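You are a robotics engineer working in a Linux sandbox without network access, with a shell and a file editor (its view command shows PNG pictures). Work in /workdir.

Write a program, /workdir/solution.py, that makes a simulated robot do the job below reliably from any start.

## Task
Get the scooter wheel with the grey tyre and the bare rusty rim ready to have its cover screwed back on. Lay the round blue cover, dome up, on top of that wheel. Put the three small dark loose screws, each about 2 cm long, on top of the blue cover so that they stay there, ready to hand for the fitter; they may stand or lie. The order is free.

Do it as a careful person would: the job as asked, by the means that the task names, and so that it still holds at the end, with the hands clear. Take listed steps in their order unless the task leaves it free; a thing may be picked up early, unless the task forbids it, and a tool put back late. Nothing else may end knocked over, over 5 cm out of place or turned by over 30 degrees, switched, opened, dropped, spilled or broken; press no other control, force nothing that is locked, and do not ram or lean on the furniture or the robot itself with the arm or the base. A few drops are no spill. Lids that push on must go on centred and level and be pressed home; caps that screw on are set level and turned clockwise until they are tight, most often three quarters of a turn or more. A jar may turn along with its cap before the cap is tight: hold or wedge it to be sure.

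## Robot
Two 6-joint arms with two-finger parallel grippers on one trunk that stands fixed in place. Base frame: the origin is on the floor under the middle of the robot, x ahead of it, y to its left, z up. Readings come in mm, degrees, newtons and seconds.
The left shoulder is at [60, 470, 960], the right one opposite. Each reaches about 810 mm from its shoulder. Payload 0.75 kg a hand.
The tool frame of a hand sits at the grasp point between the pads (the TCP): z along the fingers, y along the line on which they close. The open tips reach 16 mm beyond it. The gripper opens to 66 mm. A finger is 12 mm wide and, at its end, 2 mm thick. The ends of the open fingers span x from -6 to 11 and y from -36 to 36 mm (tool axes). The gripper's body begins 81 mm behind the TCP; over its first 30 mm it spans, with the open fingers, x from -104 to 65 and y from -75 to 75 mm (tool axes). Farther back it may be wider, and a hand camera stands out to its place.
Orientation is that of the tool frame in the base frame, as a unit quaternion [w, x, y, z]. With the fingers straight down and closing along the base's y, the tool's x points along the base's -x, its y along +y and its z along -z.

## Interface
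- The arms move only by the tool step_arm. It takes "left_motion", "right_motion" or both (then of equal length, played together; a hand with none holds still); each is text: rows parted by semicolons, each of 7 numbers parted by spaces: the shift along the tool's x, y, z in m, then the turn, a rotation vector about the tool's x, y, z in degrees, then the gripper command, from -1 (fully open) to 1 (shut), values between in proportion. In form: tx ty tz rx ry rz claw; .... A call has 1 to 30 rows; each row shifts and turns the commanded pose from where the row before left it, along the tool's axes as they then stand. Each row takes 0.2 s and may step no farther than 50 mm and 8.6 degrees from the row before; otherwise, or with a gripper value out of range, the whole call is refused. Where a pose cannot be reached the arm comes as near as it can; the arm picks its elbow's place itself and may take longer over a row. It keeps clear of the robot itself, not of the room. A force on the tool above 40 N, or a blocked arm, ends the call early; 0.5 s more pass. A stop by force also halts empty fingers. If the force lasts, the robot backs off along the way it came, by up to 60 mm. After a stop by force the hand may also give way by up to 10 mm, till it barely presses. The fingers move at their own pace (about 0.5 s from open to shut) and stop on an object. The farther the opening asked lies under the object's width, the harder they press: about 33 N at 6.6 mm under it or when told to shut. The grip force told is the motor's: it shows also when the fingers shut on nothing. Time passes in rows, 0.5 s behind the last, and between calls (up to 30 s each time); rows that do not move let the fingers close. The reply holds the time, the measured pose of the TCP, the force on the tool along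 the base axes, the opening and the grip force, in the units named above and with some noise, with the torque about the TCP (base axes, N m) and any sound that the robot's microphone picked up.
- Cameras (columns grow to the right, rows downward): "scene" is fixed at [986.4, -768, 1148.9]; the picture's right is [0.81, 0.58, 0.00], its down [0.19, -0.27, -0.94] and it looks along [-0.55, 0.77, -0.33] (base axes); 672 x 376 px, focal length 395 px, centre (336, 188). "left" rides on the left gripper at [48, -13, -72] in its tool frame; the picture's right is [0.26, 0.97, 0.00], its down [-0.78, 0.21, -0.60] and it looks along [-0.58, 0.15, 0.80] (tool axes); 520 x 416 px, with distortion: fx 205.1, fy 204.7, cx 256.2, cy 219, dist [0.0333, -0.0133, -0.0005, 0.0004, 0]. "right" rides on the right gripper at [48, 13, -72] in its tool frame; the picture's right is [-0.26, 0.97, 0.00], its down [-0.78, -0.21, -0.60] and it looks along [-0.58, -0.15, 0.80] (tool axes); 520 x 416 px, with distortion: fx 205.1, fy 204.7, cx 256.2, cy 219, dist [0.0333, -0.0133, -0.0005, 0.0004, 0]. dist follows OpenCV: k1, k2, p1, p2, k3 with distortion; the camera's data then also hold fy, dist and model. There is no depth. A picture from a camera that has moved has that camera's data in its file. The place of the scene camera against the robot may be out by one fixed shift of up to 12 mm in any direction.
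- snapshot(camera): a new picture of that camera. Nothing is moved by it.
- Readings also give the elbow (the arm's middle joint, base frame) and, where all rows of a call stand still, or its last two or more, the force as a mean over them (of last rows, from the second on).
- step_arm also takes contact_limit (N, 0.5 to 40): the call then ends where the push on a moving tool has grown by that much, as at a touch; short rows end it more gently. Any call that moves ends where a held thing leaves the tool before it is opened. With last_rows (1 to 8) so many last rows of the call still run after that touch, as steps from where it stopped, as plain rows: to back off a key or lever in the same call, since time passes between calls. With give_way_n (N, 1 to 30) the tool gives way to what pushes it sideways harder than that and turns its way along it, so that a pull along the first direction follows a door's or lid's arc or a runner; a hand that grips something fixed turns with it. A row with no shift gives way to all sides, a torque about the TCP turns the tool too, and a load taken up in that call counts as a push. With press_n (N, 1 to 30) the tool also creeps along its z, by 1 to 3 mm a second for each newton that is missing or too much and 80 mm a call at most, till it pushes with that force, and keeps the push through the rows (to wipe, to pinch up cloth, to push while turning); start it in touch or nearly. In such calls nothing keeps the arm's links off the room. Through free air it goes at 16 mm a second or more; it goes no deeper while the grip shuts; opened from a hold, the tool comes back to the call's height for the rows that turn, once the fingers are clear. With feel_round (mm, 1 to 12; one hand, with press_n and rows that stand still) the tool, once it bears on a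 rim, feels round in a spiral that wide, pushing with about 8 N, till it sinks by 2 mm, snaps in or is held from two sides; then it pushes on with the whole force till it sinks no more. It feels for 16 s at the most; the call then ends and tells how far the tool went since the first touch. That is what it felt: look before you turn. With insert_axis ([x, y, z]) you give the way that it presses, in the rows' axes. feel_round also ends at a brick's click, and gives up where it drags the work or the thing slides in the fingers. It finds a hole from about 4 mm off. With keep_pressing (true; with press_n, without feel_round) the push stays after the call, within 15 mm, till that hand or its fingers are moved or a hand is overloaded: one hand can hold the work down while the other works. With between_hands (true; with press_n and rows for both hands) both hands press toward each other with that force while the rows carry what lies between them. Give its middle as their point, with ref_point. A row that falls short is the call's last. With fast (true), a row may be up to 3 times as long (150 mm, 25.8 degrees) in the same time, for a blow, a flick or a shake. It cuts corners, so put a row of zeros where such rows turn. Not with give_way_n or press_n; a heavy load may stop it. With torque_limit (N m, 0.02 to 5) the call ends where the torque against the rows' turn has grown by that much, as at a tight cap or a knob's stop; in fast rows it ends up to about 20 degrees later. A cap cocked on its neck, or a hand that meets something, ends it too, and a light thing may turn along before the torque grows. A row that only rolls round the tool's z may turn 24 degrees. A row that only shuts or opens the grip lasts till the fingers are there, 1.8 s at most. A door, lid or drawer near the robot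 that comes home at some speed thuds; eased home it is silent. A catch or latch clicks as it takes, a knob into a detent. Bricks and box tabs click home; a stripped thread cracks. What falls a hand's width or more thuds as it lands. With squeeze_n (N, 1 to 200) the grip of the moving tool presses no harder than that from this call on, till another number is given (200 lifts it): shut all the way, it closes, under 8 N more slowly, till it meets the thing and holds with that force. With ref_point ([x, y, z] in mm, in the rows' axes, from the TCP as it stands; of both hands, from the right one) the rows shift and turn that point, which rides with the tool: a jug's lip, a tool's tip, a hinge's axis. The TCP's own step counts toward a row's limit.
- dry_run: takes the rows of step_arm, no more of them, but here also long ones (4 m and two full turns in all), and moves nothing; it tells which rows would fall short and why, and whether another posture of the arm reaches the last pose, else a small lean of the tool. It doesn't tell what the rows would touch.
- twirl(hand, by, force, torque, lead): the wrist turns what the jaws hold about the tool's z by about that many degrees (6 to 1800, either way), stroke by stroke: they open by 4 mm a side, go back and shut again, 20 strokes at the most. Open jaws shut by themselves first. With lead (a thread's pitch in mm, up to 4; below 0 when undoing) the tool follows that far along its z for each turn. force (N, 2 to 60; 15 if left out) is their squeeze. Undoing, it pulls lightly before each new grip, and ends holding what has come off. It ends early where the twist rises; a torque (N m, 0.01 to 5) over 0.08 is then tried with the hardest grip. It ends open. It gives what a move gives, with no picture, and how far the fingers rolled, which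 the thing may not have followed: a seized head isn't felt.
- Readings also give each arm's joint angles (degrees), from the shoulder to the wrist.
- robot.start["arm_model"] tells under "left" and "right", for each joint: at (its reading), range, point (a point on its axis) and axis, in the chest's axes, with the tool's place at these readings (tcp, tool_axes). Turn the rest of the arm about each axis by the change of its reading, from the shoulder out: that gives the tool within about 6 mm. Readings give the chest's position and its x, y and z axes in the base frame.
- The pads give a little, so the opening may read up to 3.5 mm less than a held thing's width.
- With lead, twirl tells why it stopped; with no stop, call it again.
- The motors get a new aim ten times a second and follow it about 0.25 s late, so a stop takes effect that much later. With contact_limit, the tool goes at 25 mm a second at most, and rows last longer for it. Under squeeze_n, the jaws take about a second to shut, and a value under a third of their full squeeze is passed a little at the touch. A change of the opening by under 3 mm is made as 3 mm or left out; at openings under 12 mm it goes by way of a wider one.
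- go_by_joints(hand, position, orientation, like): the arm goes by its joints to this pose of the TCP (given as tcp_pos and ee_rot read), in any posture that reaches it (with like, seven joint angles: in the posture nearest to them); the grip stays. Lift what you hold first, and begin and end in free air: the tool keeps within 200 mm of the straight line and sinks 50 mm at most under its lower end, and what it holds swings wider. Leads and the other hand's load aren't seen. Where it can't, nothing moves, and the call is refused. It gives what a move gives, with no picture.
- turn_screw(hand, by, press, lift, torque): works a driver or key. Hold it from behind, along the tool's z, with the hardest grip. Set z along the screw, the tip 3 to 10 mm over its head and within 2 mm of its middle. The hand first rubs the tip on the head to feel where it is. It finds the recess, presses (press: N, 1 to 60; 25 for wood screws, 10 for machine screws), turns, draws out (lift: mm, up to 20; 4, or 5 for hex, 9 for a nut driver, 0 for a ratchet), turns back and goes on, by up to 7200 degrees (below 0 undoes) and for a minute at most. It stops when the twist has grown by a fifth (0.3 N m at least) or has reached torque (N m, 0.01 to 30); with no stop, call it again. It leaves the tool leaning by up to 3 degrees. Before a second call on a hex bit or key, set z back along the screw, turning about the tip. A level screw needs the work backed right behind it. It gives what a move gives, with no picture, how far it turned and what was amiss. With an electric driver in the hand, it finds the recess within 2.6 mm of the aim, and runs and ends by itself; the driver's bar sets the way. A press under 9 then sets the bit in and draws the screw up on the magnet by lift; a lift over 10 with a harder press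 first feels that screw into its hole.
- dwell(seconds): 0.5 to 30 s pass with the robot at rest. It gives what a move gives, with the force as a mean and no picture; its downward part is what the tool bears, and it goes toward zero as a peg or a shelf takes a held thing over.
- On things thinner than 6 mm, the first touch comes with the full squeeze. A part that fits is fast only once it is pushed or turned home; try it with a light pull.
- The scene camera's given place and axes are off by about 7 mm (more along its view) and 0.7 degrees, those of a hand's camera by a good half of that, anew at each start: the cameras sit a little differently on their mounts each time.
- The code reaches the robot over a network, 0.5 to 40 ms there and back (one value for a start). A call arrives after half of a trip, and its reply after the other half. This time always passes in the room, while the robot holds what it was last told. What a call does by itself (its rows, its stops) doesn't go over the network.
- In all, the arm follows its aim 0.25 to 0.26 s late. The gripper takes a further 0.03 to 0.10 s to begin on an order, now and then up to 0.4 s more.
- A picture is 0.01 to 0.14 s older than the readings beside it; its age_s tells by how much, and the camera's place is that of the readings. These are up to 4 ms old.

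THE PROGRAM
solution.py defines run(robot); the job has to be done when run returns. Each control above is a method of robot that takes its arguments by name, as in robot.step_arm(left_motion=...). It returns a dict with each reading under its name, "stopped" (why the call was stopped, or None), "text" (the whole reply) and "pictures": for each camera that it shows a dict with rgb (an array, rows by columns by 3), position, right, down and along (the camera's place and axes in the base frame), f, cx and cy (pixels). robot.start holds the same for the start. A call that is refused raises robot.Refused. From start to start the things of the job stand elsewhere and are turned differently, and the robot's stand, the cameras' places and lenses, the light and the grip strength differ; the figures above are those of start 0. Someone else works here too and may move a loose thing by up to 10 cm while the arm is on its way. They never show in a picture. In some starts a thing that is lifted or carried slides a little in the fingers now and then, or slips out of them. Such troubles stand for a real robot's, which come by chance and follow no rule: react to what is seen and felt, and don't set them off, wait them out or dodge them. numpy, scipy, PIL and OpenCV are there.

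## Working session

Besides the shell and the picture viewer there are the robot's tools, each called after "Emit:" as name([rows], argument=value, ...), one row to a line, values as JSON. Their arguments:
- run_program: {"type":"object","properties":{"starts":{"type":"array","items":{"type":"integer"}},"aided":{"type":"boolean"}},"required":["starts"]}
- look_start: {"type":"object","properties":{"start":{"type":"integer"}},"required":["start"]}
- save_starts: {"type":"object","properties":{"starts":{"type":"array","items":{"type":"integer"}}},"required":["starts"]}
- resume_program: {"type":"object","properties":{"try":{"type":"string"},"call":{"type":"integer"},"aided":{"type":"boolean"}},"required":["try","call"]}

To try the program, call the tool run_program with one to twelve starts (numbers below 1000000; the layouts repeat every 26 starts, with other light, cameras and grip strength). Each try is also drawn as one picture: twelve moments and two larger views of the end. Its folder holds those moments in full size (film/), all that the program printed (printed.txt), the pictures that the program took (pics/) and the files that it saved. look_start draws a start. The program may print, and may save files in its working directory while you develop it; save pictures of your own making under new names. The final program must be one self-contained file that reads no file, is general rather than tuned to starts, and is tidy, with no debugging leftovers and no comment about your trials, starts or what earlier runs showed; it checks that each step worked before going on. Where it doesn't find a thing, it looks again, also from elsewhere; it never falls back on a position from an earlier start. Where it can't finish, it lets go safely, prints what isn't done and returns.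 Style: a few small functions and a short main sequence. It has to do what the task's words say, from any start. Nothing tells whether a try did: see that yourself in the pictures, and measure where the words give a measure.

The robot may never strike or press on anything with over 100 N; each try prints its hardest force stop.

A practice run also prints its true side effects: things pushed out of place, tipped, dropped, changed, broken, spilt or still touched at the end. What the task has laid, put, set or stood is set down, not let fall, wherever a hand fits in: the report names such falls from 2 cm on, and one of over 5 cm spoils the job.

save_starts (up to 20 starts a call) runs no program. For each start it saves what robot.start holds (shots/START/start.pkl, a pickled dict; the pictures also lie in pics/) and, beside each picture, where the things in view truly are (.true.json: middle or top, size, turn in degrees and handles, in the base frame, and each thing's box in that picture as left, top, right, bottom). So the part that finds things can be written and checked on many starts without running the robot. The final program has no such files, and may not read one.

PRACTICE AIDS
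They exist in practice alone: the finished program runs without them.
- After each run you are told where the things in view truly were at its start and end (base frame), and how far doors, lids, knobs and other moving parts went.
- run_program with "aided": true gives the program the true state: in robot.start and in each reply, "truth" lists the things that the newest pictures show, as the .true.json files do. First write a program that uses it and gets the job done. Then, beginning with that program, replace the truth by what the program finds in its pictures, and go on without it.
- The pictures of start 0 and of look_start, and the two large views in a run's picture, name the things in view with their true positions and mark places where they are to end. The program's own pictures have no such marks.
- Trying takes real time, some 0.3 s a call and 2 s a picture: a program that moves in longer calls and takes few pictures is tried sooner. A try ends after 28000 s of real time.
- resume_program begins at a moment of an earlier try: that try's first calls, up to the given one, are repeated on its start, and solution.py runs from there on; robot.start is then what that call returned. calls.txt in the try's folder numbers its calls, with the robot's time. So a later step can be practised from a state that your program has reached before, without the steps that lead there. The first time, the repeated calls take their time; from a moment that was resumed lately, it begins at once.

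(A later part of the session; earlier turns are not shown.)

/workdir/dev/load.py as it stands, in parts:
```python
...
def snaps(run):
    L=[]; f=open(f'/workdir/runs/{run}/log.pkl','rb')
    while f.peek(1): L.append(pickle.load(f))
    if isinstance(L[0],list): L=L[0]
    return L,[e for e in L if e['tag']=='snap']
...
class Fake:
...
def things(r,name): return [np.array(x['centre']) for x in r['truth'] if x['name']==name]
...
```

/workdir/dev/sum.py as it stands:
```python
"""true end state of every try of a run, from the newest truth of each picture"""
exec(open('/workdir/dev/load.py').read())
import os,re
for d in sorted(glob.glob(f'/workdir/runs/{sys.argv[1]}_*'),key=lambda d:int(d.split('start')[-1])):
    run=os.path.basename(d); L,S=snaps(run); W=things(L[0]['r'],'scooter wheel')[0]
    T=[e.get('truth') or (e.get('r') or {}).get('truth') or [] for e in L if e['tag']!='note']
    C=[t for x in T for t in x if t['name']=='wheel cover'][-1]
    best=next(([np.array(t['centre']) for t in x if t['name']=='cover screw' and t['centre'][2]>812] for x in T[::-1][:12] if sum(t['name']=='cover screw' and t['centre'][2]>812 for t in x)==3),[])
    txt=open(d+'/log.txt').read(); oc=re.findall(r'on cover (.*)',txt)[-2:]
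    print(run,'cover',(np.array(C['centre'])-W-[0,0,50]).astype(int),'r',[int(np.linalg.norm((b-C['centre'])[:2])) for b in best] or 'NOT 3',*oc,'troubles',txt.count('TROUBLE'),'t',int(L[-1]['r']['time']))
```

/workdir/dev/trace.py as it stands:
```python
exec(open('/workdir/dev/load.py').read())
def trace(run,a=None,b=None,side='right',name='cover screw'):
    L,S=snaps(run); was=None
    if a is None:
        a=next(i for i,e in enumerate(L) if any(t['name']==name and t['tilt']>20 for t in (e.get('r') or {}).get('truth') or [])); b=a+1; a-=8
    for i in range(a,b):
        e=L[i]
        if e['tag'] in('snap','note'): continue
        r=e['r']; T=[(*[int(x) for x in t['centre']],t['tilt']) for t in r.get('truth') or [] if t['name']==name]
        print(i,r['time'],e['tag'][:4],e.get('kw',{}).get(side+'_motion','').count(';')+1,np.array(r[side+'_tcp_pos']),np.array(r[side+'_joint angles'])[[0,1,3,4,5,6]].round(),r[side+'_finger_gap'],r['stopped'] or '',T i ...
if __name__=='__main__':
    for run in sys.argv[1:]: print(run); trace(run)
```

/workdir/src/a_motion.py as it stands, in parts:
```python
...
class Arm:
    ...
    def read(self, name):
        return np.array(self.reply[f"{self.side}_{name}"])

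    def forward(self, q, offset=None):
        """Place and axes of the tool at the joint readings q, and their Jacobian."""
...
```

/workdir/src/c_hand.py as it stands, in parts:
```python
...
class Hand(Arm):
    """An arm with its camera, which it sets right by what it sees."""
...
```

```bash
cd /workdir && cat src/b_vision.py src/c_hand.py src/d_cover.py
```

```text
class View:
    """A picture with the place and axes of its camera."""

    def __init__(self, picture):
        self.rgb = picture["rgb"].astype(np.float32)
        self.origin = np.array(picture["position"], float)
        self.axes = Rotation.from_matrix(np.transpose([picture[k] for k in ("right", "down", "along")])).as_matrix()
        self.focal = np.array([picture["f"], picture.get("fy", picture["f"])])
        self.centre = np.array([picture["cx"], picture["cy"]])
        self.dist = np.array(picture.get("dist", np.zeros(5)), float)

    def project(self, points):
        """Pixels of points; far outside the picture for those behind the camera."""
        v = (points - self.origin) @ self.axes
        n = v[..., :2] / np.maximum(v[..., 2:], 1e-3)
        r2 = np.minimum((n ** 2).sum(-1, keepdims=True), 3)
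        return np.clip(n * (1 + self.dist[0] * r2 + self.dist[1] * r2 ** 2) * self.focal + self.centre, -1e4, 1e4)

    def rays(self, pixels):
        bent = n = (pixels - self.centre) / self.focal
        for _ in range(5):
            r2 = (n ** 2).sum(-1, keepdims=True)
            n = bent / (1 + self.dist[0] * r2 + self.dist[1] * r2 ** 2)
        return unit(np.concatenate([n, np.ones_like(r2)], -1) @ self.axes.T)

    def blanked(self, outlines):
        """The view with NaN for what lies within these convex outlines."""
        hidden, view = np.zeros(self.rgb.shape[:2], np.uint8), copy(self)
        for pixels in filter(len, outlines):
            cv2.fillConvexPoly(hidden, cv2.convexHull(pixels.round().astype(np.int32)), 1)
        view.rgb = np.where(cv2.dilate(hidden, np.ones((5, 5)))[..., None] > 0, np.float32(np.nan), self.rgb)
        return view


def sample(image, pixels):
    """Values of an image at a grid of pixels; NaN outside it."""
    return cv2.remap(image, pixels.astype(np.float32), None, cv2.INTER_LINEAR, borderValue=(np.nan,) * 3)


def level_grid(middle, half, pitch):
    """Level square of points round a middle."""
    steps = np.arange(-round(half / pitch), round(half / pitch) + 1) * pitch
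    return middle + np.stack([*np.meshgrid(steps, steps), np.zeros((len(steps),) * 2)], -1)


def blueness(rgb):
    return np.clip((rgb[..., 2] - rgb[..., 0]) / 150, 0, 1)


def rustiness(rgb):
    return np.clip(4 * (rgb[..., 0] - rgb[..., 2]) / (rgb[..., 0] + rgb[..., 2] + 40), -1, 1)


@dataclass
class Disc:
    """A round thing, seen by its outline: shade is greater inside the outline than outside."""

    name: str
    radius: float
    shade: object
    centre: np.ndarray = None
    normal: np.ndarray = None
    support: float = 0.0

    def outline(self, count=120):
        a = unit(np.cross([0, 1, 0], self.normal))
        angles = np.linspace(0, 2 * np.pi, count, endpoint=False)[:, None]
        return self.centre + self.radius * (np.cos(angles) * a + np.sin(angles) * np.cross(self.normal, a))

    def tilt(self):
        return np.degrees(np.arccos(self.normal[2]))


def search_disc(view, disc):
    """The level place in front of the robot where a picture is most like the disc."""
    shade, best = disc.shade(view.rgb), (-np.inf, None)
    r = np.linalg.norm(level_grid(0, disc.radius + 36, 6), axis=-1) - disc.radius
    inside, outside = (r < -4) & (r > -30), (r > 4) & (r < 36)
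    kernel = inside / inside.sum() - outside / outside.sum()
    for z in range(720, 960, 12):
        grid = level_grid([550, 0, z], 750, 6)
        score = cv2.filter2D(np.nan_to_num(sample(shade, view.project(grid))), -1, kernel)
        best = max(best, (score.max(), grid.reshape(-1, 3)[score.argmax()]), key=lambda b: b[0])
    return replace(disc, centre=best[1], normal=UP)


def trace_outline(view, disc, reach):
    """Where the shade falls off within reach mm of the disc's outline: numbers of its points, pixels and normals."""
    points = disc.outline()
    pixels = view.project(points)
    along = unit(np.roll(pixels, -1, 0) - np.roll(pixels, 1, 0) + 1e-9)
    out = along[:, ::-1] * [1, -1] * np.sign((view.origin - disc.centre) @ disc.normal) * -1
    half = np.clip(reach * view.focal[0] / np.linalg.norm(points - view.origin, axis=1), 2.5, 40)[:, None]
    steps = np.arange(-42, 42.1, 0.5)
    profile = sample(disc.shade(view.rgb), pixels[:, None] + steps[:, None] * out[:, None])
    fall = np.nan_to_num(np.roll(profile, 3, 1) - np.roll(profile, -3, 1)) * (np.abs(steps) <= half)
    weight = np.maximum(fall - 0.6 * fall.max(1, keepdims=True), 0) * (np.abs(steps - steps[fall.argmax(1), None]) < 2.6)
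    good = np.flatnonzero(fall.max(1) > 0.22)
    shift = (weight[good] @ steps / weight[good].sum(1))[:, None]
    return good, pixels[good] + shift * out[good], out[good]


def outline_misses(view, disc, trace):
    numbers, pixels, normals = trace
    return ((view.project(disc.outline()[numbers]) - pixels) * normals).sum(1)


def fit_disc(view, disc, reach=25.0, play=5.0):
    """Fit a disc to a picture, starting reach mm and play degrees off at most."""
    def shifted(x):
        return replace(disc, centre=disc.centre + x[:3], normal=turn([x[3], x[4], 0]) @ disc.normal)

    x = np.zeros(5)
    for share in (1, 0.6, 0.3, 0.15, 0.1):
        trace = trace_outline(view, shifted(x), reach * share)
        x = least_squares(lambda x: np.r_[outline_misses(view, shifted(x), trace), x[:3] / (2 * reach), x[3:] / play],
                          x, loss="cauchy", f_scale=max(0.5, 3 * share)).x
    misses = outline_misses(view, shifted(x), trace)
    return replace(shifted(x), support=np.sum(np.abs(misses) < 1.0) / len(disc.outline()))


COVER = Disc("cover", 133.5, blueness)
RIM = Disc("wheel", 138.0, rustiness)


def finger_edges(gap, length):
    """The outlines of both fingers in the tool frame, from the tips back by length: finger, corner, point."""
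    tip = np.array([[4.87, gap / 2 + 2.6, 16], [4.87, gap / 2, 16], [-4.6, gap / 2, 16]])
    finger = np.vstack([tip[0] + length * np.array([0.19, 0.47, -1]), tip, tip[2] + length * np.array([-0.17, 0, -1])])
    return np.array([finger * [1, -1, 1], finger])


class Hand(Arm):
    """An arm with its camera, which it sets right by what it sees."""

    def __init__(self, robot, side):
        super().__init__(robot, side)
        p, R = self.pose()
        view = View(robot.start["pictures"][side])
        self.given_lens, self.lens_axes = (view.origin - p) @ R, R.T @ view.axes
        self.lens = self.given_lens

    def snapshot(self):
        view = View(self.robot.snapshot(camera=self.side)["pictures"][self.side])
        R = view.axes @ self.lens_axes.T
        view.joints = self.inverse(view.origin - R @ self.given_lens, R, self.joints(), 0)[0]
        view.gap = float(self.read("finger_gap"))
        return view

    def placed(self, view, offset=None):
        """The view with its camera where it truly was."""
        p, R, _ = self.forward(view.joints, offset)
        view = copy(view)
        view.origin, view.axes = p + R @ self.lens, R @ self.lens_axes
        return view

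    def in_tool(self, view):
        view = copy(view)
        view.origin, view.axes = self.lens, self.lens_axes
        return view

    def cleared(self, view):
        """The placed view with the hand's own fingers blanked out."""
        return self.placed(view).blanked(self.in_tool(view).project(finger_edges(view.gap, 55)))

    def look(self):
        return self.cleared(self.snapshot())

    def find_lens(self, views):
        """Find the camera's place on its mount from where the open fingertips show."""
        corners, view = finger_edges(views[0].gap, 18), self.in_tool(views[0])
        first, step = corners[:, [0, 2, 3]], (corners[:, [1, 3, 4]] - corners[:, [0, 2, 3]])
        points = (first + np.linspace(0.12, 0.88, 10)[:, None, None, None] * step).reshape(10, -1, 3)
        along = (unit(step) * [[[1]], [[-1]]]).reshape(-1, 3)
        grey = cv2.GaussianBlur(np.sqrt(np.mean([v.rgb for v in views], (0, 3))) / 4, (0, 0), 1)

        def contrast(shifts, width):
            moved = points - shifts.reshape(-1, 1, 1, 3)
            pixels = view.project(moved)
            out = width * unit(view.project(moved + along) - pixels)[..., ::-1] * [1, -1]
            outside, inside = (sample(grey, (pixels + s * out).reshape(len(moved), -1, 2)) for s in (1, -1))
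            return np.tanh(np.nan_to_num(outside - inside)).mean(1)

        shifts = np.stack(np.meshgrid(*[np.arange(-14, 14.1, 1.4)] * 3), -1).reshape(-1, 3)
        best = shifts[contrast(shifts, 3).argmax()]
        for scale in (0.15, 0.03):
            best = (best + scale * shifts)[contrast(best + scale * shifts, 1.2).argmax()]
        self.lens = self.lens + best

    def calibrate(self, sightings):
        """Find the joints' offsets from views of one level disc, each with the disc as fitted to it."""
        views, discs = zip(*sightings)
        traces = [trace_outline(view, disc, 3) for view, disc in sightings]
        x = np.r_[self.offset, np.mean([disc.centre for disc in discs], 0)]

        def misses(x):
            disc = replace(discs[0], centre=x[6:], normal=UP)
            return [outline_misses(self.placed(view, x[:6]), disc, trace) for view, trace in zip(views, traces)]

        for scale in (5, 1, 0.5):
            x = least_squares(lambda x: np.concatenate([*misses(x), x[:6] * [20, 20, 20, 0.5, 0.5, 0.5]]), x,
                              loss="soft_l1", f_scale=scale).x
            disc = replace(discs[0], centre=x[6:], normal=UP)
            traces = [trace_outline(self.placed(view, x[:6]), disc, 3) for view in views]
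        return x[:6], replace(disc, support=min(np.mean(np.abs(m) < 1.5) * len(m) for m in misses(x)) / len(disc.outline()))


PINCH = 116.0  # distance of the grasp point from the cover's middle


def locate(view, disc, least=0.45):
    """The disc where it fits a picture best, be it at its last place or another; None if it isn't seen."""
    starts = [search_disc(view, disc)] + ([] if disc.centre is None else [disc])
    fits = [(start, fit_disc(view, start)) for start in starts]
    good = [fit for start, fit in fits if fit.support >= least and np.linalg.norm(fit.centre - start.centre) < 80]
    return max(good, key=lambda fit: fit.support, default=None)


def scene_view(robot):
    return View(robot.snapshot(camera="scene")["pictures"]["scene"])


def find(hand, disc):
    """Look for a disc with the scene camera, and failing that with the hand's from several places."""
    found = locate(scene_view(hand.robot), disc, 0.6)
    for yaw in np.sign(hand.shoulder[1]) * np.array([-45, -25, 0]):
        if not found:
            hand.jump(hand.shoulder + 400 * heading(yaw) + 130 * UP, attitude(yaw, 15), DOWNWARD)
            found = locate(hand.look(), disc)
    check(found, f"the {disc.name} is nowhere to be seen")
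    return found


def survey(hand, disc, poses):
    """Look at a level disc from these poses about it, and set the hand right by it."""
    for _ in range(3):
        views = []
        for shift, R in poses:
            hand.move(disc.centre + shift, R)
            views.append(hand.snapshot())
        if hand.lens is hand.given_lens:
            hand.find_lens(views)
        sightings = [(view, fit) for view in map(hand.cleared, views) if (fit := locate(view, disc, 0.35))]
        if len(sightings) > 1:
            offset, found = hand.calibrate(sightings)
            log(hand.side, hand.lens - hand.given_lens, offset, found.centre, found.support, [int(100 * f.support) for _, f in sightings])
            if found.support > 0.35:
                hand.offset = offset
                return found
        disc = sightings[-1][1] if sightings else find(hand, disc)
    raise Trouble(f"the {disc.name} cannot be made out from close by")


def level(yaw, dip=0.0):
    """Tool axes with one finger over the other, pointing dip degrees below the heading yaw."""
    return attitude(yaw, 90 - dip, -90)


def wheel_poses(right, rim):
    """Poses about the rim's middle from which the right hand sees the whole wheel."""
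    yaw = yaw_of(rim.centre - right.shoulder)
    return [(up * UP - back * heading(yaw), attitude(yaw, lean)) for up, back, lean in ((230, 200, 20), (140, 100, 32), (190, 140, 30))]


def survey_wheel(right):
    rim = find(right, RIM)
    poses = wheel_poses(right, rim)
    right.jump(rim.centre + poses[0][0], poses[0][1], DOWNWARD)
    return survey(right, rim, poses)


def take_cover(left):
    """Pinch the cover by its overhanging edge and lift it."""
    first = find(left, COVER)
    seen = locate(scene_view(left.robot), first)

    def check_unmoved():
        now = seen and locate(scene_view(left.robot), seen)
        check(not now or np.linalg.norm(now.centre - seen.centre) < 15, "the cover has been moved")

    poses = [([-90, 40, 180], attitude(-22, 5)), ([-130, 90, 180], attitude(-35, 20))]
    left.opening = 66
    left.jump(first.centre + poses[0][0], poses[0][1], DOWNWARD)
    cover = survey(left, first, poses)
    ahead, R = heading(-47), level(-47, -6)
    left.move(cover.centre - 190 * ahead + 180 * UP)
    left.jump(cover.centre - 190 * ahead + 140 * UP, level(-47), SIDEWAYS)
    cover = survey(left, cover, [(140 * UP - 190 * ahead, level(-47, 10)), (90 * UP - 230 * ahead, level(-47)),
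                                 (50 * UP - 175 * ahead, R)])
    left.move(cover.centre - 170 * ahead, R)
    check_unmoved()
    left.settle(cover.centre - PINCH * ahead + 3 * UP, R, 1.5, pace=10)
    check_unmoved()
    left.grip(12)
    left.grip(0, 6)
    log("gap", left.read("finger_gap"), truth="wheel cover")
    check(left.holds(), "the fingers missed the cover")
    left.move(left.pose()[0] + 45 * UP, pace=8, learn=False)
    log("lifted", left.read("finger_gap"), truth="wheel cover")


def lower_cover(left, right, rim, yaw):
    """Bring the held cover down aslant till its far edge rests on the rim; returns where it then is."""
    ahead = heading(yaw)
    left.move((rim.centre - PINCH * ahead) * [1, 1, 0] + left.pose()[0][2] * UP, level(yaw, -6), pace=12)
    held = locate(right.look(), replace(COVER, centre=left.pose()[0] + PINCH * ahead, normal=UP))
    log("carried", left.read("finger_gap"), held and held.support, truth="wheel cover")
    slant = turn(18 * np.cross(UP, ahead))
    for above in (20, 3):
        check(held and left.holds(), "the cover is not in the hand")
        goal = replace(held, normal=slant @ UP,
                       centre=rim.centre + above * UP + (COVER.radius + 4) * ahead - COVER.radius * slant @ ahead)
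        (p, R), swing = left.pose(), turn(np.degrees(np.cross(held.normal, goal.normal)))
        left.settle(goal.centre + swing @ (p - held.centre), swing @ R, pace=10)
        held = locate(right.look(), goal)
        log("held", held and held.centre - goal.centre, held and round(held.tilt(), 1), left.read("finger_gap"), truth="wheel cover")
    check(held and left.holds(), "the cover is not in the hand")
    return held


def ease_off(left, held, rim, yaw):
    """Open and dip the fingers so that the cover's near edge slides down the lower one onto the rim."""
    (p, R), ahead = left.pose(), heading(yaw)
    edge = held.centre - COVER.radius * unit(ahead - held.normal * (ahead @ held.normal))
    shift = rim.centre - (COVER.radius - 4) * ahead + 30 * UP - edge
    dip, rest = np.degrees(np.arcsin(-R[2, 2])), p - 17 * R[:, 2]
    for share in (0.15, 0.35, 0.6, 1):
        R, left.opening = level(yaw, dip + share * (43 - dip)), min(66, 4 + 110 * share)
        left.move(rest + share * shift + 17 * R[:, 2] - left.opening / 2 * R[:, 1], R, pace=6)
    for _ in range(4):
        left.move(left.pose()[0] - 14 * ahead, R, pace=4)


def cover_wheel(left, right, rim):
    """Lay the cover on the wheel, and see that it lies level in the middle."""
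    yaw = yaw_of(rim.centre - left.shoulder) + 18
    for _ in range(4):
        try:
            take_cover(left)
            ease_off(left, lower_cover(left, right, rim, yaw), rim, yaw)
        except Trouble as trouble:
            log("TROUBLE", trouble, truth="wheel cover")
            left.let_go()
        left.park()
        laid = locate(right.look(), replace(COVER, centre=rim.centre, normal=UP))
        log("laid", laid and laid.centre - rim.centre, laid and laid.tilt(), laid and laid.support, truth="wheel cover")
        if laid and np.linalg.norm(laid.centre - rim.centre) < 20 and laid.tilt() < 6:
            return laid
    raise Trouble("the cover does not lie on the wheel")
```

```bash
cd /workdir && cat src/e_screws.py; cat dev/load.py; python dev/sum.py 020; tail -30 runs/020_start34/log.txt
```

```text
WHEEL_HEIGHT = 90.0  # of the rim over the bench
PROFILE = [0, 45, 75, 80, 133], [18, 15, 11, 7, 0]  # of the laid cover: radii, and its heights there over the rim
# The ways in which a screw can rest: the height of its head, and the direction from head to tip.
STANDING = [(17.0, -UP)]
ANY_WAY = STANDING + [(6.0, unit(heading(yaw) - 0.2 * UP)) for yaw in range(0, 360, 15)]


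@dataclass
class Screw:
    head: np.ndarray
    height: float
    axis: np.ndarray
    likeness: float

    def stands(self):
        return self.height > 10

    def ends(self):
        return np.array([self.head, self.head + 15 * self.axis])


def screw_outline(origin, heads, axis):
    """Outlines of screws as seen from origin: points, outward normals, and which of the points show."""
    sight = unit(heads - origin)[:, None]
    side = unit(np.cross(sight, axis) + 1e-9)
    along, cos = np.cross(side, sight), np.abs(sight @ axis)[..., None]
    sin = np.sqrt(1.000001 - cos ** 2)
    depth, length = np.hypot(6 * cos, 2.6 * sin), 17 * sin + 2.7 * cos
    angle, place = np.radians(np.arange(10, 360, 20))[:, None], np.repeat(np.linspace(5, 16, 5), 2)[:, None]
    edge, x, y = np.tile([1, -1], 5)[:, None] * side, np.sin(angle) * side, np.cos(angle) * along
    points = np.concatenate([6 * x + depth * y, place * axis + 2.7 * edge, 17 * axis + 2.7 * cos * along], 1)
    shown = np.concatenate([(np.cos(angle) < 0.85) | (length < depth), place * sin > depth, length > depth + 1], 1)
    return heads[:, None] + points, np.concatenate([unit(depth * x + 6 * y), edge, along], 1), shown[..., 0]


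@lru_cache(maxsize=1)
def screw_cues(view):
    """The direction of the edges in a view, as a doubled angle so that their sign plays no part, and its redness."""
    light = np.log(view.rgb + 8)
    y, x = np.gradient(cv2.GaussianBlur(light.mean(-1), (0, 0), 0.6))
    edges = np.dstack([x * x - y * y, 2 * x * y]) / (x * x + y * y + 0.001)[..., None]
    return cv2.GaussianBlur(edges, (0, 0), 0.8), cv2.GaussianBlur(light[..., 0] - light[..., 1], (0, 0), 1)


def screw_likeness(view, heads, axis):
    """For each place of a screw's head, how well its outline shows, redder within; NaN where the view doesn't tell."""
    (edges, redness), places, likeness = screw_cues(view), heads.reshape(-1, 3), np.full(heads.shape[:-1], np.nan)
    visible = np.isfinite(sample(redness, view.project(heads.reshape(len(heads), -1, 3)))).ravel()
    in_view = np.flatnonzero(visible & (np.linalg.norm(places - view.origin, axis=1) < 270))
    for first in range(0, len(in_view), 5000):
        some = in_view[first:first + 5000]
        points, normals, shown = screw_outline(view.origin, places[some], axis)
        on = view.project(points)
        out = view.project(points + normals) - on
        x, y = np.moveaxis(unit(out + 1e-9), -1, 0)
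        shape = (sample(edges, on) * np.dstack([x * x - y * y, 2 * x * y])).sum(-1)
        each = 0.6 * shape + 0.4 * np.tanh((sample(redness, on - 1.2 * out) - sample(redness, on + 2.5 * out)) / 0.03)
        seen = shown & np.isfinite(each)
        mean = np.where(seen, each, 0).sum(1) / np.maximum(seen.sum(1), 1)
        likeness.flat[some] = np.where(seen.sum(1) > 0.7 * shown.sum(1), mean, np.nan)
    return likeness


def find_screws(views, floor, half, postures):
    """Likely screws on a level square round the point floor, the likeliest first."""
    grid = level_grid(floor, half, 1.5)
    total, seen = np.zeros((2, len(postures), *grid.shape[:2]), np.float32)
    for view, (k, (height, axis)) in product(views, enumerate(postures)):
        likeness = screw_likeness(view, grid + height * UP, axis)
        total[k] += cv2.dilate(np.nan_to_num(likeness), np.ones((3, 3))) * np.isfinite(likeness)
        seen[k] += np.isfinite(likeness)
    maps = total / np.maximum(seen + 0.3, 2)
    best, screws = cv2.blur(maps.max(0), (2, 2)), []
    while best.max() > 0.38 and len(screws) < 8:
        at = np.unravel_index(best.argmax(), best.shape)
        height, axis = postures[maps[:, at[0], at[1]].argmax()]
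        screws.append(Screw(grid[at] + height * UP, height, axis, best[at]))
        best[np.linalg.norm(grid - grid[at], axis=-1) < 20] = 0
    return screws


def pinpoint(view, screw, reach):
    """The screw where it best fits a close view, at its height and up to reach mm from where it was thought to be."""
    for half, pitch, swing in ((reach, 0.8, 12), (0.9, 0.3, 5)):
        heads, fits = level_grid(screw.head, half, pitch), []
        for axis in [turn(k * swing * UP) @ screw.axis for k in ((0,) if screw.stands() else (0, -1, 1))]:
            likeness = np.nan_to_num(screw_likeness(view, heads, axis))
            fits.append(Screw(heads.reshape(-1, 3)[likeness.argmax()], screw.height, axis, likeness.max()))
        screw = max(fits, key=lambda fit: fit.likeness)
    return screw


def without_tyre(view, rim):
    """The view with the wheel blanked out, whose tread is full of small dark shapes."""
    rings = [replace(rim, radius=r, centre=rim.centre + z * UP).outline() for r, z in ((214, -45), (205, -15), (180, 4))]
    points = np.vstack(rings)
    return view.blanked([view.project(points[(points - view.origin) @ view.axes[:, 2] > 20])])


def sweep(right, rim, y):
    """Views from above of a strip of the bench beside the wheel."""
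    views, right.opening = [], 66
    for x in np.linspace(-190, 130, 8):
        p = rim.centre + [x, y, 60]
        lean = next((lean for lean in range(0, 40, 5) if right.reaches(p + [15, 0, 0], attitude(10, lean))), None)
        if lean is not None:
            if not views:
                right.move(p + 40 * UP, attitude(10, lean))
            right.move(p, attitude(10, lean))
            views.append(without_tyre(right.look(), rim))
    return views


def loose_screws(right, rim, misses):
    """Screws on the bench, the likeliest and least tried first; the search is widened while none is beyond doubt."""
    def worth(screw):
        return screw.likeness - 0.06 * sum(np.linalg.norm(screw.head - head) < 25 for head, _ in misses)

    views = []
    for y in (-300, -410, -210):
        note("sweep", right, rim)
        views += sweep(right, rim, y)
        note("swept", right, rim)
        for postures in (STANDING, ANY_WAY):
            screws = find_screws(views, rim.centre + [0, -300, -WHEEL_HEIGHT], 240, postures)
            screws = sorted((screw for screw in screws if worth(screw) > 0.38), key=worth, reverse=True)
            log("loose", [(int(100 * s.likeness), "S" if s.stands() else "L", true_distance(s.head)) for s in screws[:4]])
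            if screws and worth(screws[0]) > 0.52:
                return screws
    return screws


def on_cover(cover, points):
    """The points of the laid cover's surface over or under these."""
    radius = np.linalg.norm((points - cover.centre)[..., :2], axis=-1)
    return points * [1, 1, 0] + (cover.centre[2] + np.interp(radius, *PROFILE))[..., None] * UP


def inspect_cover(right, cover):
    """Look at the cover from two sides: for each, where it is dark and where dull; and the points of slots and screws."""
    yaw, maps, taken = yaw_of(cover.centre - right.shoulder), [], []
    grid = on_cover(cover, level_grid(cover.centre, 126, 0.7))
    radius = np.linalg.norm((grid - cover.centre)[..., :2], axis=-1)
    for swing in (-20, 20):
        right.jump(cover.centre + 130 * UP - 105 * heading(yaw + swing), attitude(yaw + swing, 28), DOWNWARD)
        right.grip(66)
        view = right.look()
        red, _, blue = np.moveaxis(np.nan_to_num(sample(view.rgb, view.project(grid)), nan=255), -1, 0)
        dark = cv2.morphologyEx(np.log(blue + 8), cv2.MORPH_BLACKHAT, np.ones((25, 25))) > 0.6
        maps.append(np.uint8([dark, (blue - red < 0.3 * (blue + red + 20)) & (blue < 170)]) * (radius < 120))
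        taken.append(grid[dark & (radius < 58)])
    return maps, np.vstack(taken)


def count_screws(maps, bare):
    """How many screws make up the dull patches that the cover didn't have when it was bare."""
    counts = []
    for (_, dull), before in zip(maps, bare):
        new = cv2.morphologyEx(dull & ~cv2.dilate(before.max(0), np.ones((17, 17))), cv2.MORPH_OPEN, np.ones((3, 3)))
        areas = np.bincount(cv2.connectedComponents(cv2.dilate(new, np.ones((5, 5))))[1][new > 0])
        counts.append(int(np.ceil(areas[areas > 60] / 310).sum()))
        log("on cover", areas[1:])
    return max(counts)
import glob,pickle,json,sys,time
exec(''.join(open(f).read() for f in sorted(glob.glob('/workdir/src/[a-y]*.py'))))
np.set_printoptions(precision=1,suppress=True,linewidth=200,sign=' ')
def snaps(run):
    L=[]; f=open(f'/workdir/runs/{run}/log.pkl','rb')
    while f.peek(1): L.append(pickle.load(f))
    if isinstance(L[0],list): L=L[0]
    return L,[e for e in L if e['tag']=='snap']
def grid_of(ims,cols):
    h=max(i.shape[0] for i in ims); w=max(i.shape[1] for i in ims)
    ims=[cv2.copyMakeBorder(i,0,h-i.shape[0],0,w-i.shape[1],0) for i in ims]
    while len(ims)%cols: ims.append(np.zeros_like(ims[0]))
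    return np.vstack([np.hstack(ims[i:i+cols]) for i in range(0,len(ims),cols)])
def save(ims,cols,name='z'): cv2.imwrite(f'/workdir/dev/{name}.png',np.clip(np.nan_to_num(grid_of(ims,cols)),0,255).astype(np.uint8)[:,:,::-1])
def dots(im,uv,col=(255,0,0),sc=1):
    for u,v in np.atleast_2d(uv): cv2.circle(im,(int(round((u+.5)*sc-.5)),int(round((v+.5)*sc-.5))),1,col,-1)
class Fake:
    def __init__(s,L): s.start=L[0]['r']
    def snapshot(s,camera): return dict(pictures={camera:s.pic})
def shot(H,e):
    H.robot.pic=e['pic']; H.reply=e['r']; return H.snapshot()
def things(r,name): return [np.array(x['centre']) for x in r['truth'] if x['name']==name]
def log(*a,**k): pass
def sweeps(run):
    """(hand, rim, views, true screws in the hand's frame) for each recorded sweep"""
    L,S=snaps(run); H=Hand(Fake(L),'right'); out=[]
    for i,e in enumerate(L):
        if e['tag']=='note' and e['what']=='sweep':
            H.lens,H.offset=e['lens'],e['offset']; j=next((j for j in range(i+1,len(L)) if L[j]['tag']=='note'),len(L))
            V=[H.cleared(shot(H,x)) for x in L[i:j] if x['tag']=='snap']; rim=e['a'][0]
            W=things(L[0]['r'],'scooter wheel')[0]; T={}
            for x in L[i:j+2]:
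                for t in x.get('truth') or []:
                    if t['name']=='cover screw': T[tuple(t['centre'])]=t['tilt']
            out.append((H,rim,V,[(np.array(c)+rim-W-[0,0,41],t) for c,t in T.items()]))
    return out
def sweeps(run):
    L,S=snaps(run); out=[]; W=things(L[0]['r'],'scooter wheel')[0]
    for i,e in enumerate(L):
        if e['tag']=='note' and e['what']=='sweep':
            H=Hand(Fake(L),'right'); H.lens,H.offset=e['lens'],e['offset']; j=next((j for j in range(i+1,len(L)) if L[j]['tag']=='note'),len(L))
            rim=replace(RIM,centre=e['a'][0],normal=UP); V=[H.cleared(shot(H,x)) for x in L[i:j] if x['tag']=='snap']; T={}
            for x in L[i:j+2]:
                for t in x.get('truth') or []:
                    if t['name']=='cover screw' and t['centre'][2]<800: T[tuple(t['centre'])]=t['tilt']
            out.append((H,rim,V,[(np.array(c)+rim.centre-W-[0,0,41],t) for c,t in T.items()]))
    return out
020_start20 cover [-1  3  0] r [48, 33, 31] [181 158 200] [192 216 186] troubles 0 t 335
020_start21 cover [-1  3  0] r [44, 36, 47] [156 104 150] [151 181 122] troubles 0 t 328
020_start34 cover [-1  3  0] r [43, 31, 42] [150 120] [172 195] troubles 3 t 391
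020_start35 cover [-2  3  0] r [32, 35, 38] [107 134 143] [158 161  84] troubles 0 t 336
020_start36 cover [-3  2  0] r [40, 34, 36] [179 146 193] [198 215 240] troubles 0 t 318
020_start37 cover [-1  3  0] r [40, 41, 34] [171 155  99] [198 202 204] troubles 2 t 554
020_start38 cover [-2  3  0] r [30, 34, 44] [150 127 155] [168 190 130] troubles 0 t 320
020_start39 cover [-2  2  0] r [41, 32, 44] [186 159 196] [180 202 172] troubles 0 t 335
[147]  grasp 30 16 15.13
[150]   hover 95 0.85 | [499, -310, 730] tilt 0 yaw 95.0
[152]   hover 45 0.09 | [425, -354, 725] tilt 79 yaw 121.0
[152] TROUBLE the screw is not where it was seen
[161] on cover [115]
[161] on cover [187]
[180] loose [(66, 'S', 13)]
[180]  grasp 11 12 59.89
[183]   hover 95 0.74 | [639, -358, 730] tilt 0 yaw -125.0
[185]   hover 45 0.77 | [639, -358, 730] tilt 0 yaw -125.0
[195]   bench -2.3 | [639, -358, 730] tilt 0 yaw -125.0
[196]   align 0.67 [-1.4  0.8 -7.9] | [639, -358, 730] tilt 0 yaw -125.0
[200]   align 0.7 [ 0.5 -0.3 -0.3] | [639, -358, 730] tilt 0 yaw -125.0
[201]   grip 10.6 0 | [640, -358, 730] tilt 1 yaw -125.0
[212]   down [1.4 1.2 0.7] 10.6 [506.4 -55.1 848.3] 64 48 [ 67.   24.6 -84.6] | [502, -49, 835] tilt 37 yaw -66.0
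[215]   left | [499, -54, 829] tilt 85 yaw -31.0
[222] on cover [150 120]
[222] on cover [172 195]
[241] loose []
[241] loose [(62, 'L', 19), (40, 'L', 284)]
[241]  grasp 28 8 15.21
[244]   hover 95 0.76 | [425, -354, 725] tilt 79 yaw 121.0
[246]   hover 45 0.81 | [425, -354, 725] tilt 79 yaw 121.0
[255]   bench -2.47 | [425, -354, 725] tilt 79 yaw 121.0
[256]   align 0.75 [-0.8  0.3 -0.4] | [425, -354, 725] tilt 79 yaw 121.0
[257]   grip 10.6 -7 | [425, -353, 725] tilt 78 yaw 115.0
[272]   down [3.5 4.9 0.6] 10.4 [549.1  21.6 847.6] 64 32 [ 13.3  58.  -26.3] | [541, 19, 834] tilt 56 yaw 145.0
[274] TROUBLE the right hand cannot reach [553.  27. 874.]
[276] TROUBLE !! 389.5 stopped in row 3 (right hand): the force on the tool passed its limit at 40 N (the readings are from after the stop); the commanded pose is now the measured one []
[278] MB 200 cpu 35.68
```

```bash
cd /workdir && python -c "
exec(open('dev/trace.py').read().split('if __name__')[0])
trace('020_start34',257,278)
L,S=snaps('020_start34')
H=Hand(Fake(L),'right'); print(H.limits)
"; grep -n -B8 -A8 TROUBLE runs/020_start37/log.txt | cut -c1-200
```

```text
257 358.9 step 8 [ 430.4 -354.1  763.3] [ 17.  27. 116.   2.  32. -12.] 10.4  [(423, -357, 752, 78), (489, -27, 830, 85), (499, -54, 829, 85)]
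258 361.8 step 10 [ 429.1 -355.7  892.9] [ 17.  10. 111.   1.  54. -11.] 10.4  [(421, -357, 883, 78), (489, -27, 830, 85), (499, -54, 829, 85)]
259 367.0 step 23 [ 544.    13.5  877.3] [ 42.  66.  20.  12.  69. -23.] 10.4  [(547, 22, 898, 51), (489, -27, 830, 85), (499, -54, 829, 85)]
260 367.9 step 2 [ 541.9   13.   862.9] [ 42.  63.  28.  12.  63. -25.] 10.4  [(534, 11, 849, 55), (489, -27, 830, 85), (499, -54, 829, 85)]
261 369.8 step 7 [ 544.    15.6  864.4] [ 42.  63.  29.  13.  62. -26.] 10.4  [(538, 15, 853, 54), (489, -27, 830, 85), (499, -54, 829, 85)]
262 371.1 step 4 [ 544.3   16.   862.8] [ 42.  63.  29.  13.  61. -26.] 10.4  [(539, 16, 852, 54), (489, -27, 830, 85), (499, -54, 829, 85)]
263 372.5 step 4 [ 544.7   16.4  860.3] [ 42.  63.  29.  13.  61. -26.] 10.4  [(539, 16, 849, 54), (489, -27, 830, 85), (499, -54, 829, 85)]
264 373.8 step 4 [ 544.8   16.6  856.9] [ 42.  63.  29.  13.  61. -26.] 10.4  [(539, 16, 846, 54), (489, -27, 830, 85), (499, -54, 829, 85)]
265 375.1 step 4 [ 544.9   16.6  854.5] [ 42.  63.  30.  13.  60. -26.] 10.4  [(539, 16, 843, 54), (489, -27, 830, 85), (499, -54, 829, 85)]
266 376.5 step 4 [ 545.    16.8  851.5] [ 42.  63.  30.  13.  59. -26.] 10.4  [(539, 16, 841, 54), (489, -27, 830, 85), (499, -54, 829, 85)]
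267 377.8 step 4 [ 544.6   17.   848.1] [ 42.  63.  30.  13.  59. -26.] 10.4  [(539, 17, 837, 54), (489, -27, 830, 85), (499, -54, 829, 85)]
268 379.1 step 4 [ 545.    17.3  846.5] [ 42.  64.  31.  13.  59. -26.] 10.4  [(540, 17, 835, 54), (489, -27, 830, 85), (499, -54, 829, 85)]
269 380.4 step 4 [ 545.2   17.8  845.2] [ 42.  64.  31.  13.  58. -27.] 10.4  [(540, 18, 834, 53), (489, -27, 830, 85), (499, -54, 829, 85)]
270 381.8 step 4 [ 545.8   18.5  844.7] [ 42.  64.  31.  13.  58. -27.] 10.4  [(541, 18, 834, 55), (489, -27, 830, 85), (499, -54, 829, 85)]
271 382.7 step 2 [ 546.9   19.9  844.6] [ 42.  64.  30.  13.  58. -26.] 10.4  [(541, 19, 834, 56), (489, -27, 830, 85), (499, -54, 829, 85)]
272 384.7 step 3 [ 546.8   19.9  844.8] [ 42.  64.  30.  13.  58. -26.] 14.4  [(542, 20, 830, 84), (489, -27, 830, 85), (499, -54, 829, 85)]
273 386.4 step 3 [ 546.9   20.   845.1] [ 42.  64.  30.  14.  58. -26.] 20.4  
274 388.4 step 4 [ 546.8   20.1  845.5] [ 42.  64.  30.  14.  58. -26.] 29.6  
275 389.5 step 10 [ 543.1   14.   848.8] [ 42.  61.  35.  14.  56. -27.] 29.6 stopped in row 3 (right hand): the force on the tool passed its limit at 40 N (the readings are from after the stop); the commanded pose is now the measured one 
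276 390.4 step 1 [ 543.3   14.4  849.4] [ 42.  61.  35.  14.  56. -27.] 29.6  
277 391.2 go_b 1 [ 543.4   14.6  849.5] [ 42.  61.  35.  14.  56. -27.] 29.6  
[[-175.  175.]
 [-104.   70.]
 [   2.  178.]
 [-175.  175.]
 [-105.  126.]
 [-175.  175.]]
6-[35] carried 5.3 0.75 | [536, -19, 923] tilt 3 yaw -71.0
7-[41] held [-0.6  2.2  1.7] 19.1 5.5 | [531, -25, 881] tilt 19 yaw -73.0
8-[44] held [-1.1 -1.9 -0.3] 17.9 5.5 | [531, -28, 861] tilt 18 yaw -73.0
9-[55] laid [ 1.8  3.  -3.2] 0.45 0.98 | [519, -17, 817] tilt 0 yaw -73.0
10-[80] loose [(72, 'S', 8), (70, 'S', 8), (64, 'S', 8)]
11-[80]  grasp 46 8 15.15
12-[83]   hover 95 0.86 | [469, -259, 730] tilt 0 yaw 74.0
13-[85]   hover 45 0.33 | [375, -349, 725] tilt 79 yaw -57.0
14:[85] TROUBLE the screw is not where it was seen
15-[94] on cover []
16-[94] on cover []
17-[113] loose [(71, 'S', 8), (61, 'S', 8)]
18-[113]  grasp 15 4 19.96
19-[116]   hover 95 0.83 | [542, -338, 730] tilt 0 yaw 113.0
20-[118]   hover 45 0.82 | [542, -338, 730] tilt 0 yaw 113.0
21-[127]   bench -0.08 | [542, -338, 730] tilt 0 yaw 113.0
22-[128]   align 0.67 [ 1.7  0.7 -8.1] | [542, -338, 730] tilt 0 yaw 113.0
--
41-[238] loose []
42-[238] loose [(63, 'L', 11), (38, 'L', 209), (38, 'L', 331)]
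43-[238]  grasp -99 4 49.73
44-[242]   hover 95 0.78 | [495, -50, 829] tilt 85 yaw 122.0
45-[244]   hover 45 0.87 | [375, -349, 725] tilt 79 yaw -57.0
46-[251]   bench 0.38 | [375, -349, 725] tilt 79 yaw -57.0
47-[252]   align 0.75 [ 0.1  1.4 -0.5] | [375, -349, 725] tilt 79 yaw -57.0
48-[253]   grip 10.1 -13 | [371, -349, 726] tilt 75 yaw -64.0
49:[255] TROUBLE the right hand cannot reach [525. -71. 885.]
50-[315] on cover [161 138]
51-[315] on cover [199 194]
52-[334] loose []
53-[334] loose [(66, 'L', 12)]
54-[334]  grasp 53 4 33.02
55-[337]   hover 95 0.78 | [495, -50, 829] tilt 85 yaw 122.0
56-[339]   hover 45 0.81 | [361, -346, 725] tilt 79 yaw -66.0
57-[347]   bench 0.16 | [361, -346, 725] tilt 79 yaw -66.0
```

```bash
cd /workdir && cat dev/t29.py; cat > dev/t40.py <<'E'
exec(open('/workdir/dev/load.py').read())
rows=[]
for d in sorted(glob.glob('runs/01[789]_*')+glob.glob('runs/020_*')):
    try: L,S=snaps(d.split('/')[1])
    except Exception as e: continue
    for e in L:
        if e['tag']=='step_arm':
            s='right' if 'right_motion' in e['kw'] else 'left'
            r=e['r']; q=np.array(r[s+'_joint angles'])[[0,1,3,4,5,6]]
            rows.append((s=='right',*q,np.linalg.norm(r[s+'_contact_force'])))
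rows=np.array(rows)
for s in (0,1):
  R=rows[rows[:,0]==s]
  for a in range(10,150,10):
    m=(R[:,3]>=a)&(R[:,3]<a+10)
    if m.any(): print(s,a,m.sum(),np.percentile(R[m,7],[50,95,100]),R[m,2].max())
E
python dev/t40.py
```

```text
exec(open('/workdir/dev/load.py').read())
L,S=snaps('014_start2'); H=Hand(Fake(L),'right')
for W in ([470,-70],[470,30],[570,-70],[570,30]):
  cover=replace(COVER,centre=np.array([*W,810.]),normal=UP)
  slots=on_cover(cover,cover.centre+np.array([[x,y,0] for x in (4,12,25,33) for y in range(-21,22,3)]))
  for name,gl,ax in (('stand',8,-UP),('stand',30,-UP),('fwd',8,ANY_WAY[1][1]),('back',8,ANY_WAY[13][1]),('side',30,ANY_WAY[7][1]),('side',30,ANY_WAY[19][1])):
    R=attitude(0,gl); s=Screw(np.array([0,0,17. if name=='stand' else 6.]),17. if name=='stand' else 6.,ax,1)
    ends=(s.ends()-astride(s,R,8 if name=='stand' else .5))@R; taken=slots; out=[]
    for k in range(3):
        p,Q=choose_place(H,ends,cover,taken); e=p+ends@Q.T; d=unit((e[1]-e[0])*[1,1,0]); m=e.mean(0)
        room=np.linalg.norm((m+[[-7.5],[7.5]]*d)[:,None,:2]-taken[:,:2],axis=-1).min()
        taken=np.vstack([taken,on_cover(cover,np.array([m+t*d+w*np.cross(UP,d) for t,w in ((-7,6),(-7,-6),(-11,0),(0,3),(0,-3),(10,3),(10,-3))]))])
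        out.append((round(yaw_of(Q[:,2]-Q[:,0])),round(np.degrees(np.arccos(-Q[2,2]))),'at',(m-cover.centre)[:2].round(),'apex',round(np.linalg.norm((m+23*d-cover.centre)[:2])),'room',round(room)))
    print(W,name,gl,*[' '.join(map(str,o))+' |' for o in out])
0 40 2 [ 25.8  27.3  27.4] 28.3
0 50 3 [ 21.   26.6  27.2] 23.5
0 60 5 [ 17.3  20.6  21.2] 16.7
0 70 9 [ 18.3  21.1  21.3] 44.8
0 80 24 [ 19.   23.4  24.8] 45.4
0 90 67 [ 16.3  21.6  24.9] 46.5
0 100 266 [ 15.3  22.8  26.2] 42.6
0 110 126 [ 14.8  21.9  23.8] 41.2
0 120 55 [ 12.6  21.1  22.1] 40.7
0 130 68 [ 10.8  20.6  21.5] 38.3
0 140 36 [ 11.5  22.1  23. ] 37.6
1 10 1 [ 15.  15.  15.] 65.7
1 20 12 [ 15.1  35.4  39. ] 64.3
1 30 94 [ 19.6  34.7  38.5] 63.6
1 40 196 [ 17.5  34.4  37.3] 62.4
1 50 153 [ 20.4  30.1  34. ] 58.9
1 60 325 [ 12.5  25.6  29.2] 58.8
1 70 273 [ 18.9  22.6  25.7] 52.0
1 80 572 [ 15.   20.6  30.5] 47.4
1 90 2231 [ 11.   18.7  30.4] 44.5
1 100 976 [ 12.   18.7  27.4] 43.2
1 110 1116 [ 11.8  18.3  31.5] 39.9
1 120 403 [ 11.5  17.   27. ] 36.6
1 130 66 [ 11.7  18.2  22.8] 34.9
```

```bash
cd /workdir && cat > dev/t41.py <<'E'
exec(open('/workdir/dev/load.py').read())
for d in sorted(glob.glob('runs/019_*')+glob.glob('runs/020_*')):
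    try: L,S=snaps(d.split('/')[1])
    except Exception as e: continue
    W=things(L[0]['r'],'scooter wheel')[0]; out={}
    for i,e in enumerate(L):
        if e['tag']=='step_arm' and 'right_motion' in e['kw']:
            s='right'
            r=e['r']; q=np.array(r[s+'_joint angles'])[[0,1,3,4,5,6]]; p=np.array(r[s+'_tcp_pos']); f=np.linalg.norm(r[s+'_contact_force'])
            kind='place' if np.linalg.norm((p-W)[:2])<70 else 'sweep' if r['right_finger_gap']>60 else 'pick'
            o=out.setdefault(kind,[180,0,0]); 
            o[0]=min(o[0],round(q[2]))
            if f>o[1]: o[1:]=round(f),round(q[2])
    print(d[5:],W[:2].round(),out)
E
python dev/t41.py
```

```text
019_start21 [ 570.   30.] {'sweep': [36, 34, 46], 'pick': [52, 31, 89], 'place': [40, 25, 41]}
019_start30 [520. -20.] {'sweep': [42, 27, 49], 'pick': [88, 20, 95], 'place': [38, 30, 38]}
019_start31 [ 520.   30.] {'sweep': [38, 36, 44], 'pick': [74, 24, 101], 'place': [39, 31, 43]}
019_start32 [ 570.   30.] {'sweep': [40, 32, 42], 'pick': [50, 32, 50], 'place': [36, 32, 39]}
020_start20 [520. -20.] {'sweep': [41, 28, 41], 'pick': [56, 24, 104], 'place': [42, 28, 44]}
020_start21 [ 570.   30.] {'sweep': [39, 37, 46], 'pick': [53, 31, 53], 'place': [39, 33, 42]}
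020_start34 [520. -20.] {'sweep': [40, 36, 41], 'pick': [48, 34, 57], 'place': [20, 39, 30]}
020_start35 [470. -70.] {'sweep': [56, 25, 56], 'pick': [87, 27, 123], 'place': [60, 24, 61]}
020_start36 [ 550.   28.] {'sweep': [40, 33, 47], 'pick': [70, 22, 70], 'place': [40, 27, 40]}
020_start37 [520. -20.] {'sweep': [36, 35, 37], 'pick': [77, 26, 127], 'place': [29, 36, 37]}
020_start38 [470. -20.] {'sweep': [54, 26, 54], 'pick': [66, 26, 66], 'place': [41, 30, 41]}
020_start39 [470. -70.] {'sweep': [56, 28, 56], 'pick': [99, 23, 134], 'place': [62, 25, 64]}
```

```bash
cd /workdir && cat > dev/t42.py <<'E'
exec(open('/workdir/dev/load.py').read())
L,S=snaps('020_start34'); H=Hand(Fake(L),'right')
print(H.points,H.axes,H.tool,H.rest,sep='\n')
print((H.points-H.tool[0])@H.tool[1])
for el in (20,30,35,40,45,50,60,70):
    p,R,_=H.forward(np.array([40,50,el,0,60,0.])); w=p+R@((H.points[4]-H.tool[0])@H.tool[1]); print(el,np.linalg.norm(w-H.shoulder))
E
python dev/t42.py; python dev/t29.py
```

```text
[[  60.  -470.   912. ]
 [  60.  -470.   960. ]
 [ 102.4 -420.9 1258.9]
 [ 229.8 -273.3 1303.4]
 [ 293.5 -199.5 1325.6]
 [ 292.7 -200.1 1220.9]]
[[ 0.   0.   1. ]
 [-0.8  0.7  0. ]
 [-0.8  0.7  0. ]
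 [ 0.6  0.7  0.2]
 [-0.8  0.7  0. ]
 [-0.  -0.  -1. ]]
(array([ 292. , -200.6, 1125.9]), array([[-1., -0., -0.],
       [-0.,  1., -0.],
       [ 0., -0., -1.]]))
[  49.2    1.    76.2    0.1  103.4   49.1]
[[ 231.1 -267.8  216.9]
 [ 231.4 -268.   168.9]
 [ 191.  -220.6 -130.5]
 [  63.6  -73.5 -176.7]
 [  -0.1    0.1 -199.7]
 [  -0.     0.   -95. ]]
20 604.0176109444533
30 597.6863392569417
35 592.8107224272293
40 586.8067747006371
45 579.6859285972421
50 571.4617435977675
60 551.7680714565723
70 527.8756979459775
[470, -70] stand 8 24 48 at [-30. -12.] apex 9 room 27 | 64 48 at [-15. -30.] apex 11 room 15 | -26 48 at [-30.  15.] apex 11 room 17 |
[470, -70] stand 30 24 48 at [-30. -12.] apex 9 room 27 | 64 48 at [-15. -30.] apex 11 room 15 | 124 0 at [-18.  27.] apex 9 room 18 |
[470, -70] fwd 8 34 0 at [-27. -18.] apex 9 room 25 | -16 0 at [-30.   9.] apex 8 room 17 | 64 0 at [-15. -36.] apex 16 room 15 |
[470, -70] back 8 124 16 at [-18.  27.] apex 9 room 18 | 54 16 at [ 21.  42.] apex 25 room 16 | 94 16 at [-3. 42.] apex 19 room 14 |
[470, -70] side 30 -26 40 at [-15. -27.] apex 8 room 16 | 34 32 at [ 21. -42.] apex 24 room 16 | -56 48 at [-33. -12.] apex 13 room 16 |
[470, -70] side 30 44 16 at [-21.  24.] apex 9 room 20 | 84 32 at [-33.   3.] apex 10 room 15 | 134 16 at [-24. -21.] apex 9 room 16 |
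[470, 30] stand 8 31 48 at [-27. -15.] apex 8 room 25 | 71 48 at [-12. -33.] apex 12 room 14 | -9 48 at [-33.   9.] apex 12 room 16 |
[470, 30] stand 30 51 40 at [-21. -24.] apex 9 room 20 | 1 48 at [-33.   0.] apex 10 room 17 | 81 48 at [ -6. -42.] apex 19 room 16 |
[470, 30] fwd 8 51 8 at [-21. -24.] apex 9 room 20 | 21 8 at [-36.  -6.] apex 15 room 16 | 81 8 at [ -6. -42.] apex 19 room 16 |
[470, 30] back 8 91 32 at [-9. 36.] apex 16 room 15 | 61 32 at [ 21.  42.] apex 24 room 15 | 111 40 at [-30.  27.] apex 23 room 17 |
[470, 30] side 30 -19 48 at [-15. -30.] apex 11 room 16 | 31 32 at [ 21. -42.] apex 24 room 15 | 1 24 at [  0. -42.] apex 19 room 12 |
[470, 30] side 30 51 24 at [-24.  21.] apex 9 room 22 | 91 48 at [-33.  -3.] apex 10 room 16 | 11 32 at [-9. 39.] apex 17 room 16 |
[570, -70] stand 8 18 48 at [-30.  -9.] apex 8 room 27 | 58 48 at [-18. -30.] apex 12 room 16 | -22 48 at [-30.  15.] apex 11 room 15 |
[570, -70] stand 30 48 40 at [-21. -24.] apex 9 room 20 | 8 48 at [-33.  -3.] apex 10 room 16 | -22 48 at [-24.  18.] apex 10 room 15 |
[570, -70] fwd 8 48 8 at [-21. -24.] apex 9 room 20 | 8 8 at [-33.  -3.] apex 10 room 16 | 78 8 at [ -6. -42.] apex 20 room 16 |
[570, -70] back 8 58 32 at [ 21.  42.] apex 24 room 15 | 78 32 at [-3. 42.] apex 21 room 16 | 98 40 at [-24.  36.] apex 25 room 16 |
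[570, -70] side 30 -32 40 at [-18. -27.] apex 9 room 18 | 28 32 at [ 21. -42.] apex 24 room 15 | -2 48 at [ -3. -42.] apex 19 room 14 |
[570, -70] side 30 38 40 at [-21.  24.] apex 9 room 20 | 88 40 at [-33.   0.] apex 10 room 17 | 8 32 at [-6. 42.] apex 19 room 16 |
[570, 30] stand 8 34 48 at [-27. -18.] apex 9 room 25 | 64 48 at [-15. -36.] apex 16 room 15 | 4 48 at [-36.   3.] apex 14 room 16 |
[570, 30] stand 30 34 48 at [-27. -18.] apex 9 room 25 | 64 48 at [-15. -36.] apex 16 room 15 | 4 48 at [-36.   3.] apex 14 room 16 |
[570, 30] fwd 8 34 24 at [-27. -18.] apex 9 room 25 | 64 24 at [-15. -36.] apex 16 room 15 | 14 32 at [-36.   3.] apex 16 room 17 |
[570, 30] back 8 74 48 at [-15.  24.] apex 21 room 20 | 74 48 at [-33.  42.] apex 44 room 16 | 64 32 at [-18. -12.] apex 43 room 19 |
[570, 30] side 30 -6 48 at [-12. -33.] apex 13 room 16 | 34 40 at [ 21. -42.] apex 24 room 15 | 14 40 at [  3. -42.] apex 20 room 10 |
[570, 30] side 30 44 48 at [-24.  21.] apex 9 room 22 | 84 48 at [-36.   0.] apex 13 room 16 | 94 48 at [-27. -21.] apex 18 room 18 |
```

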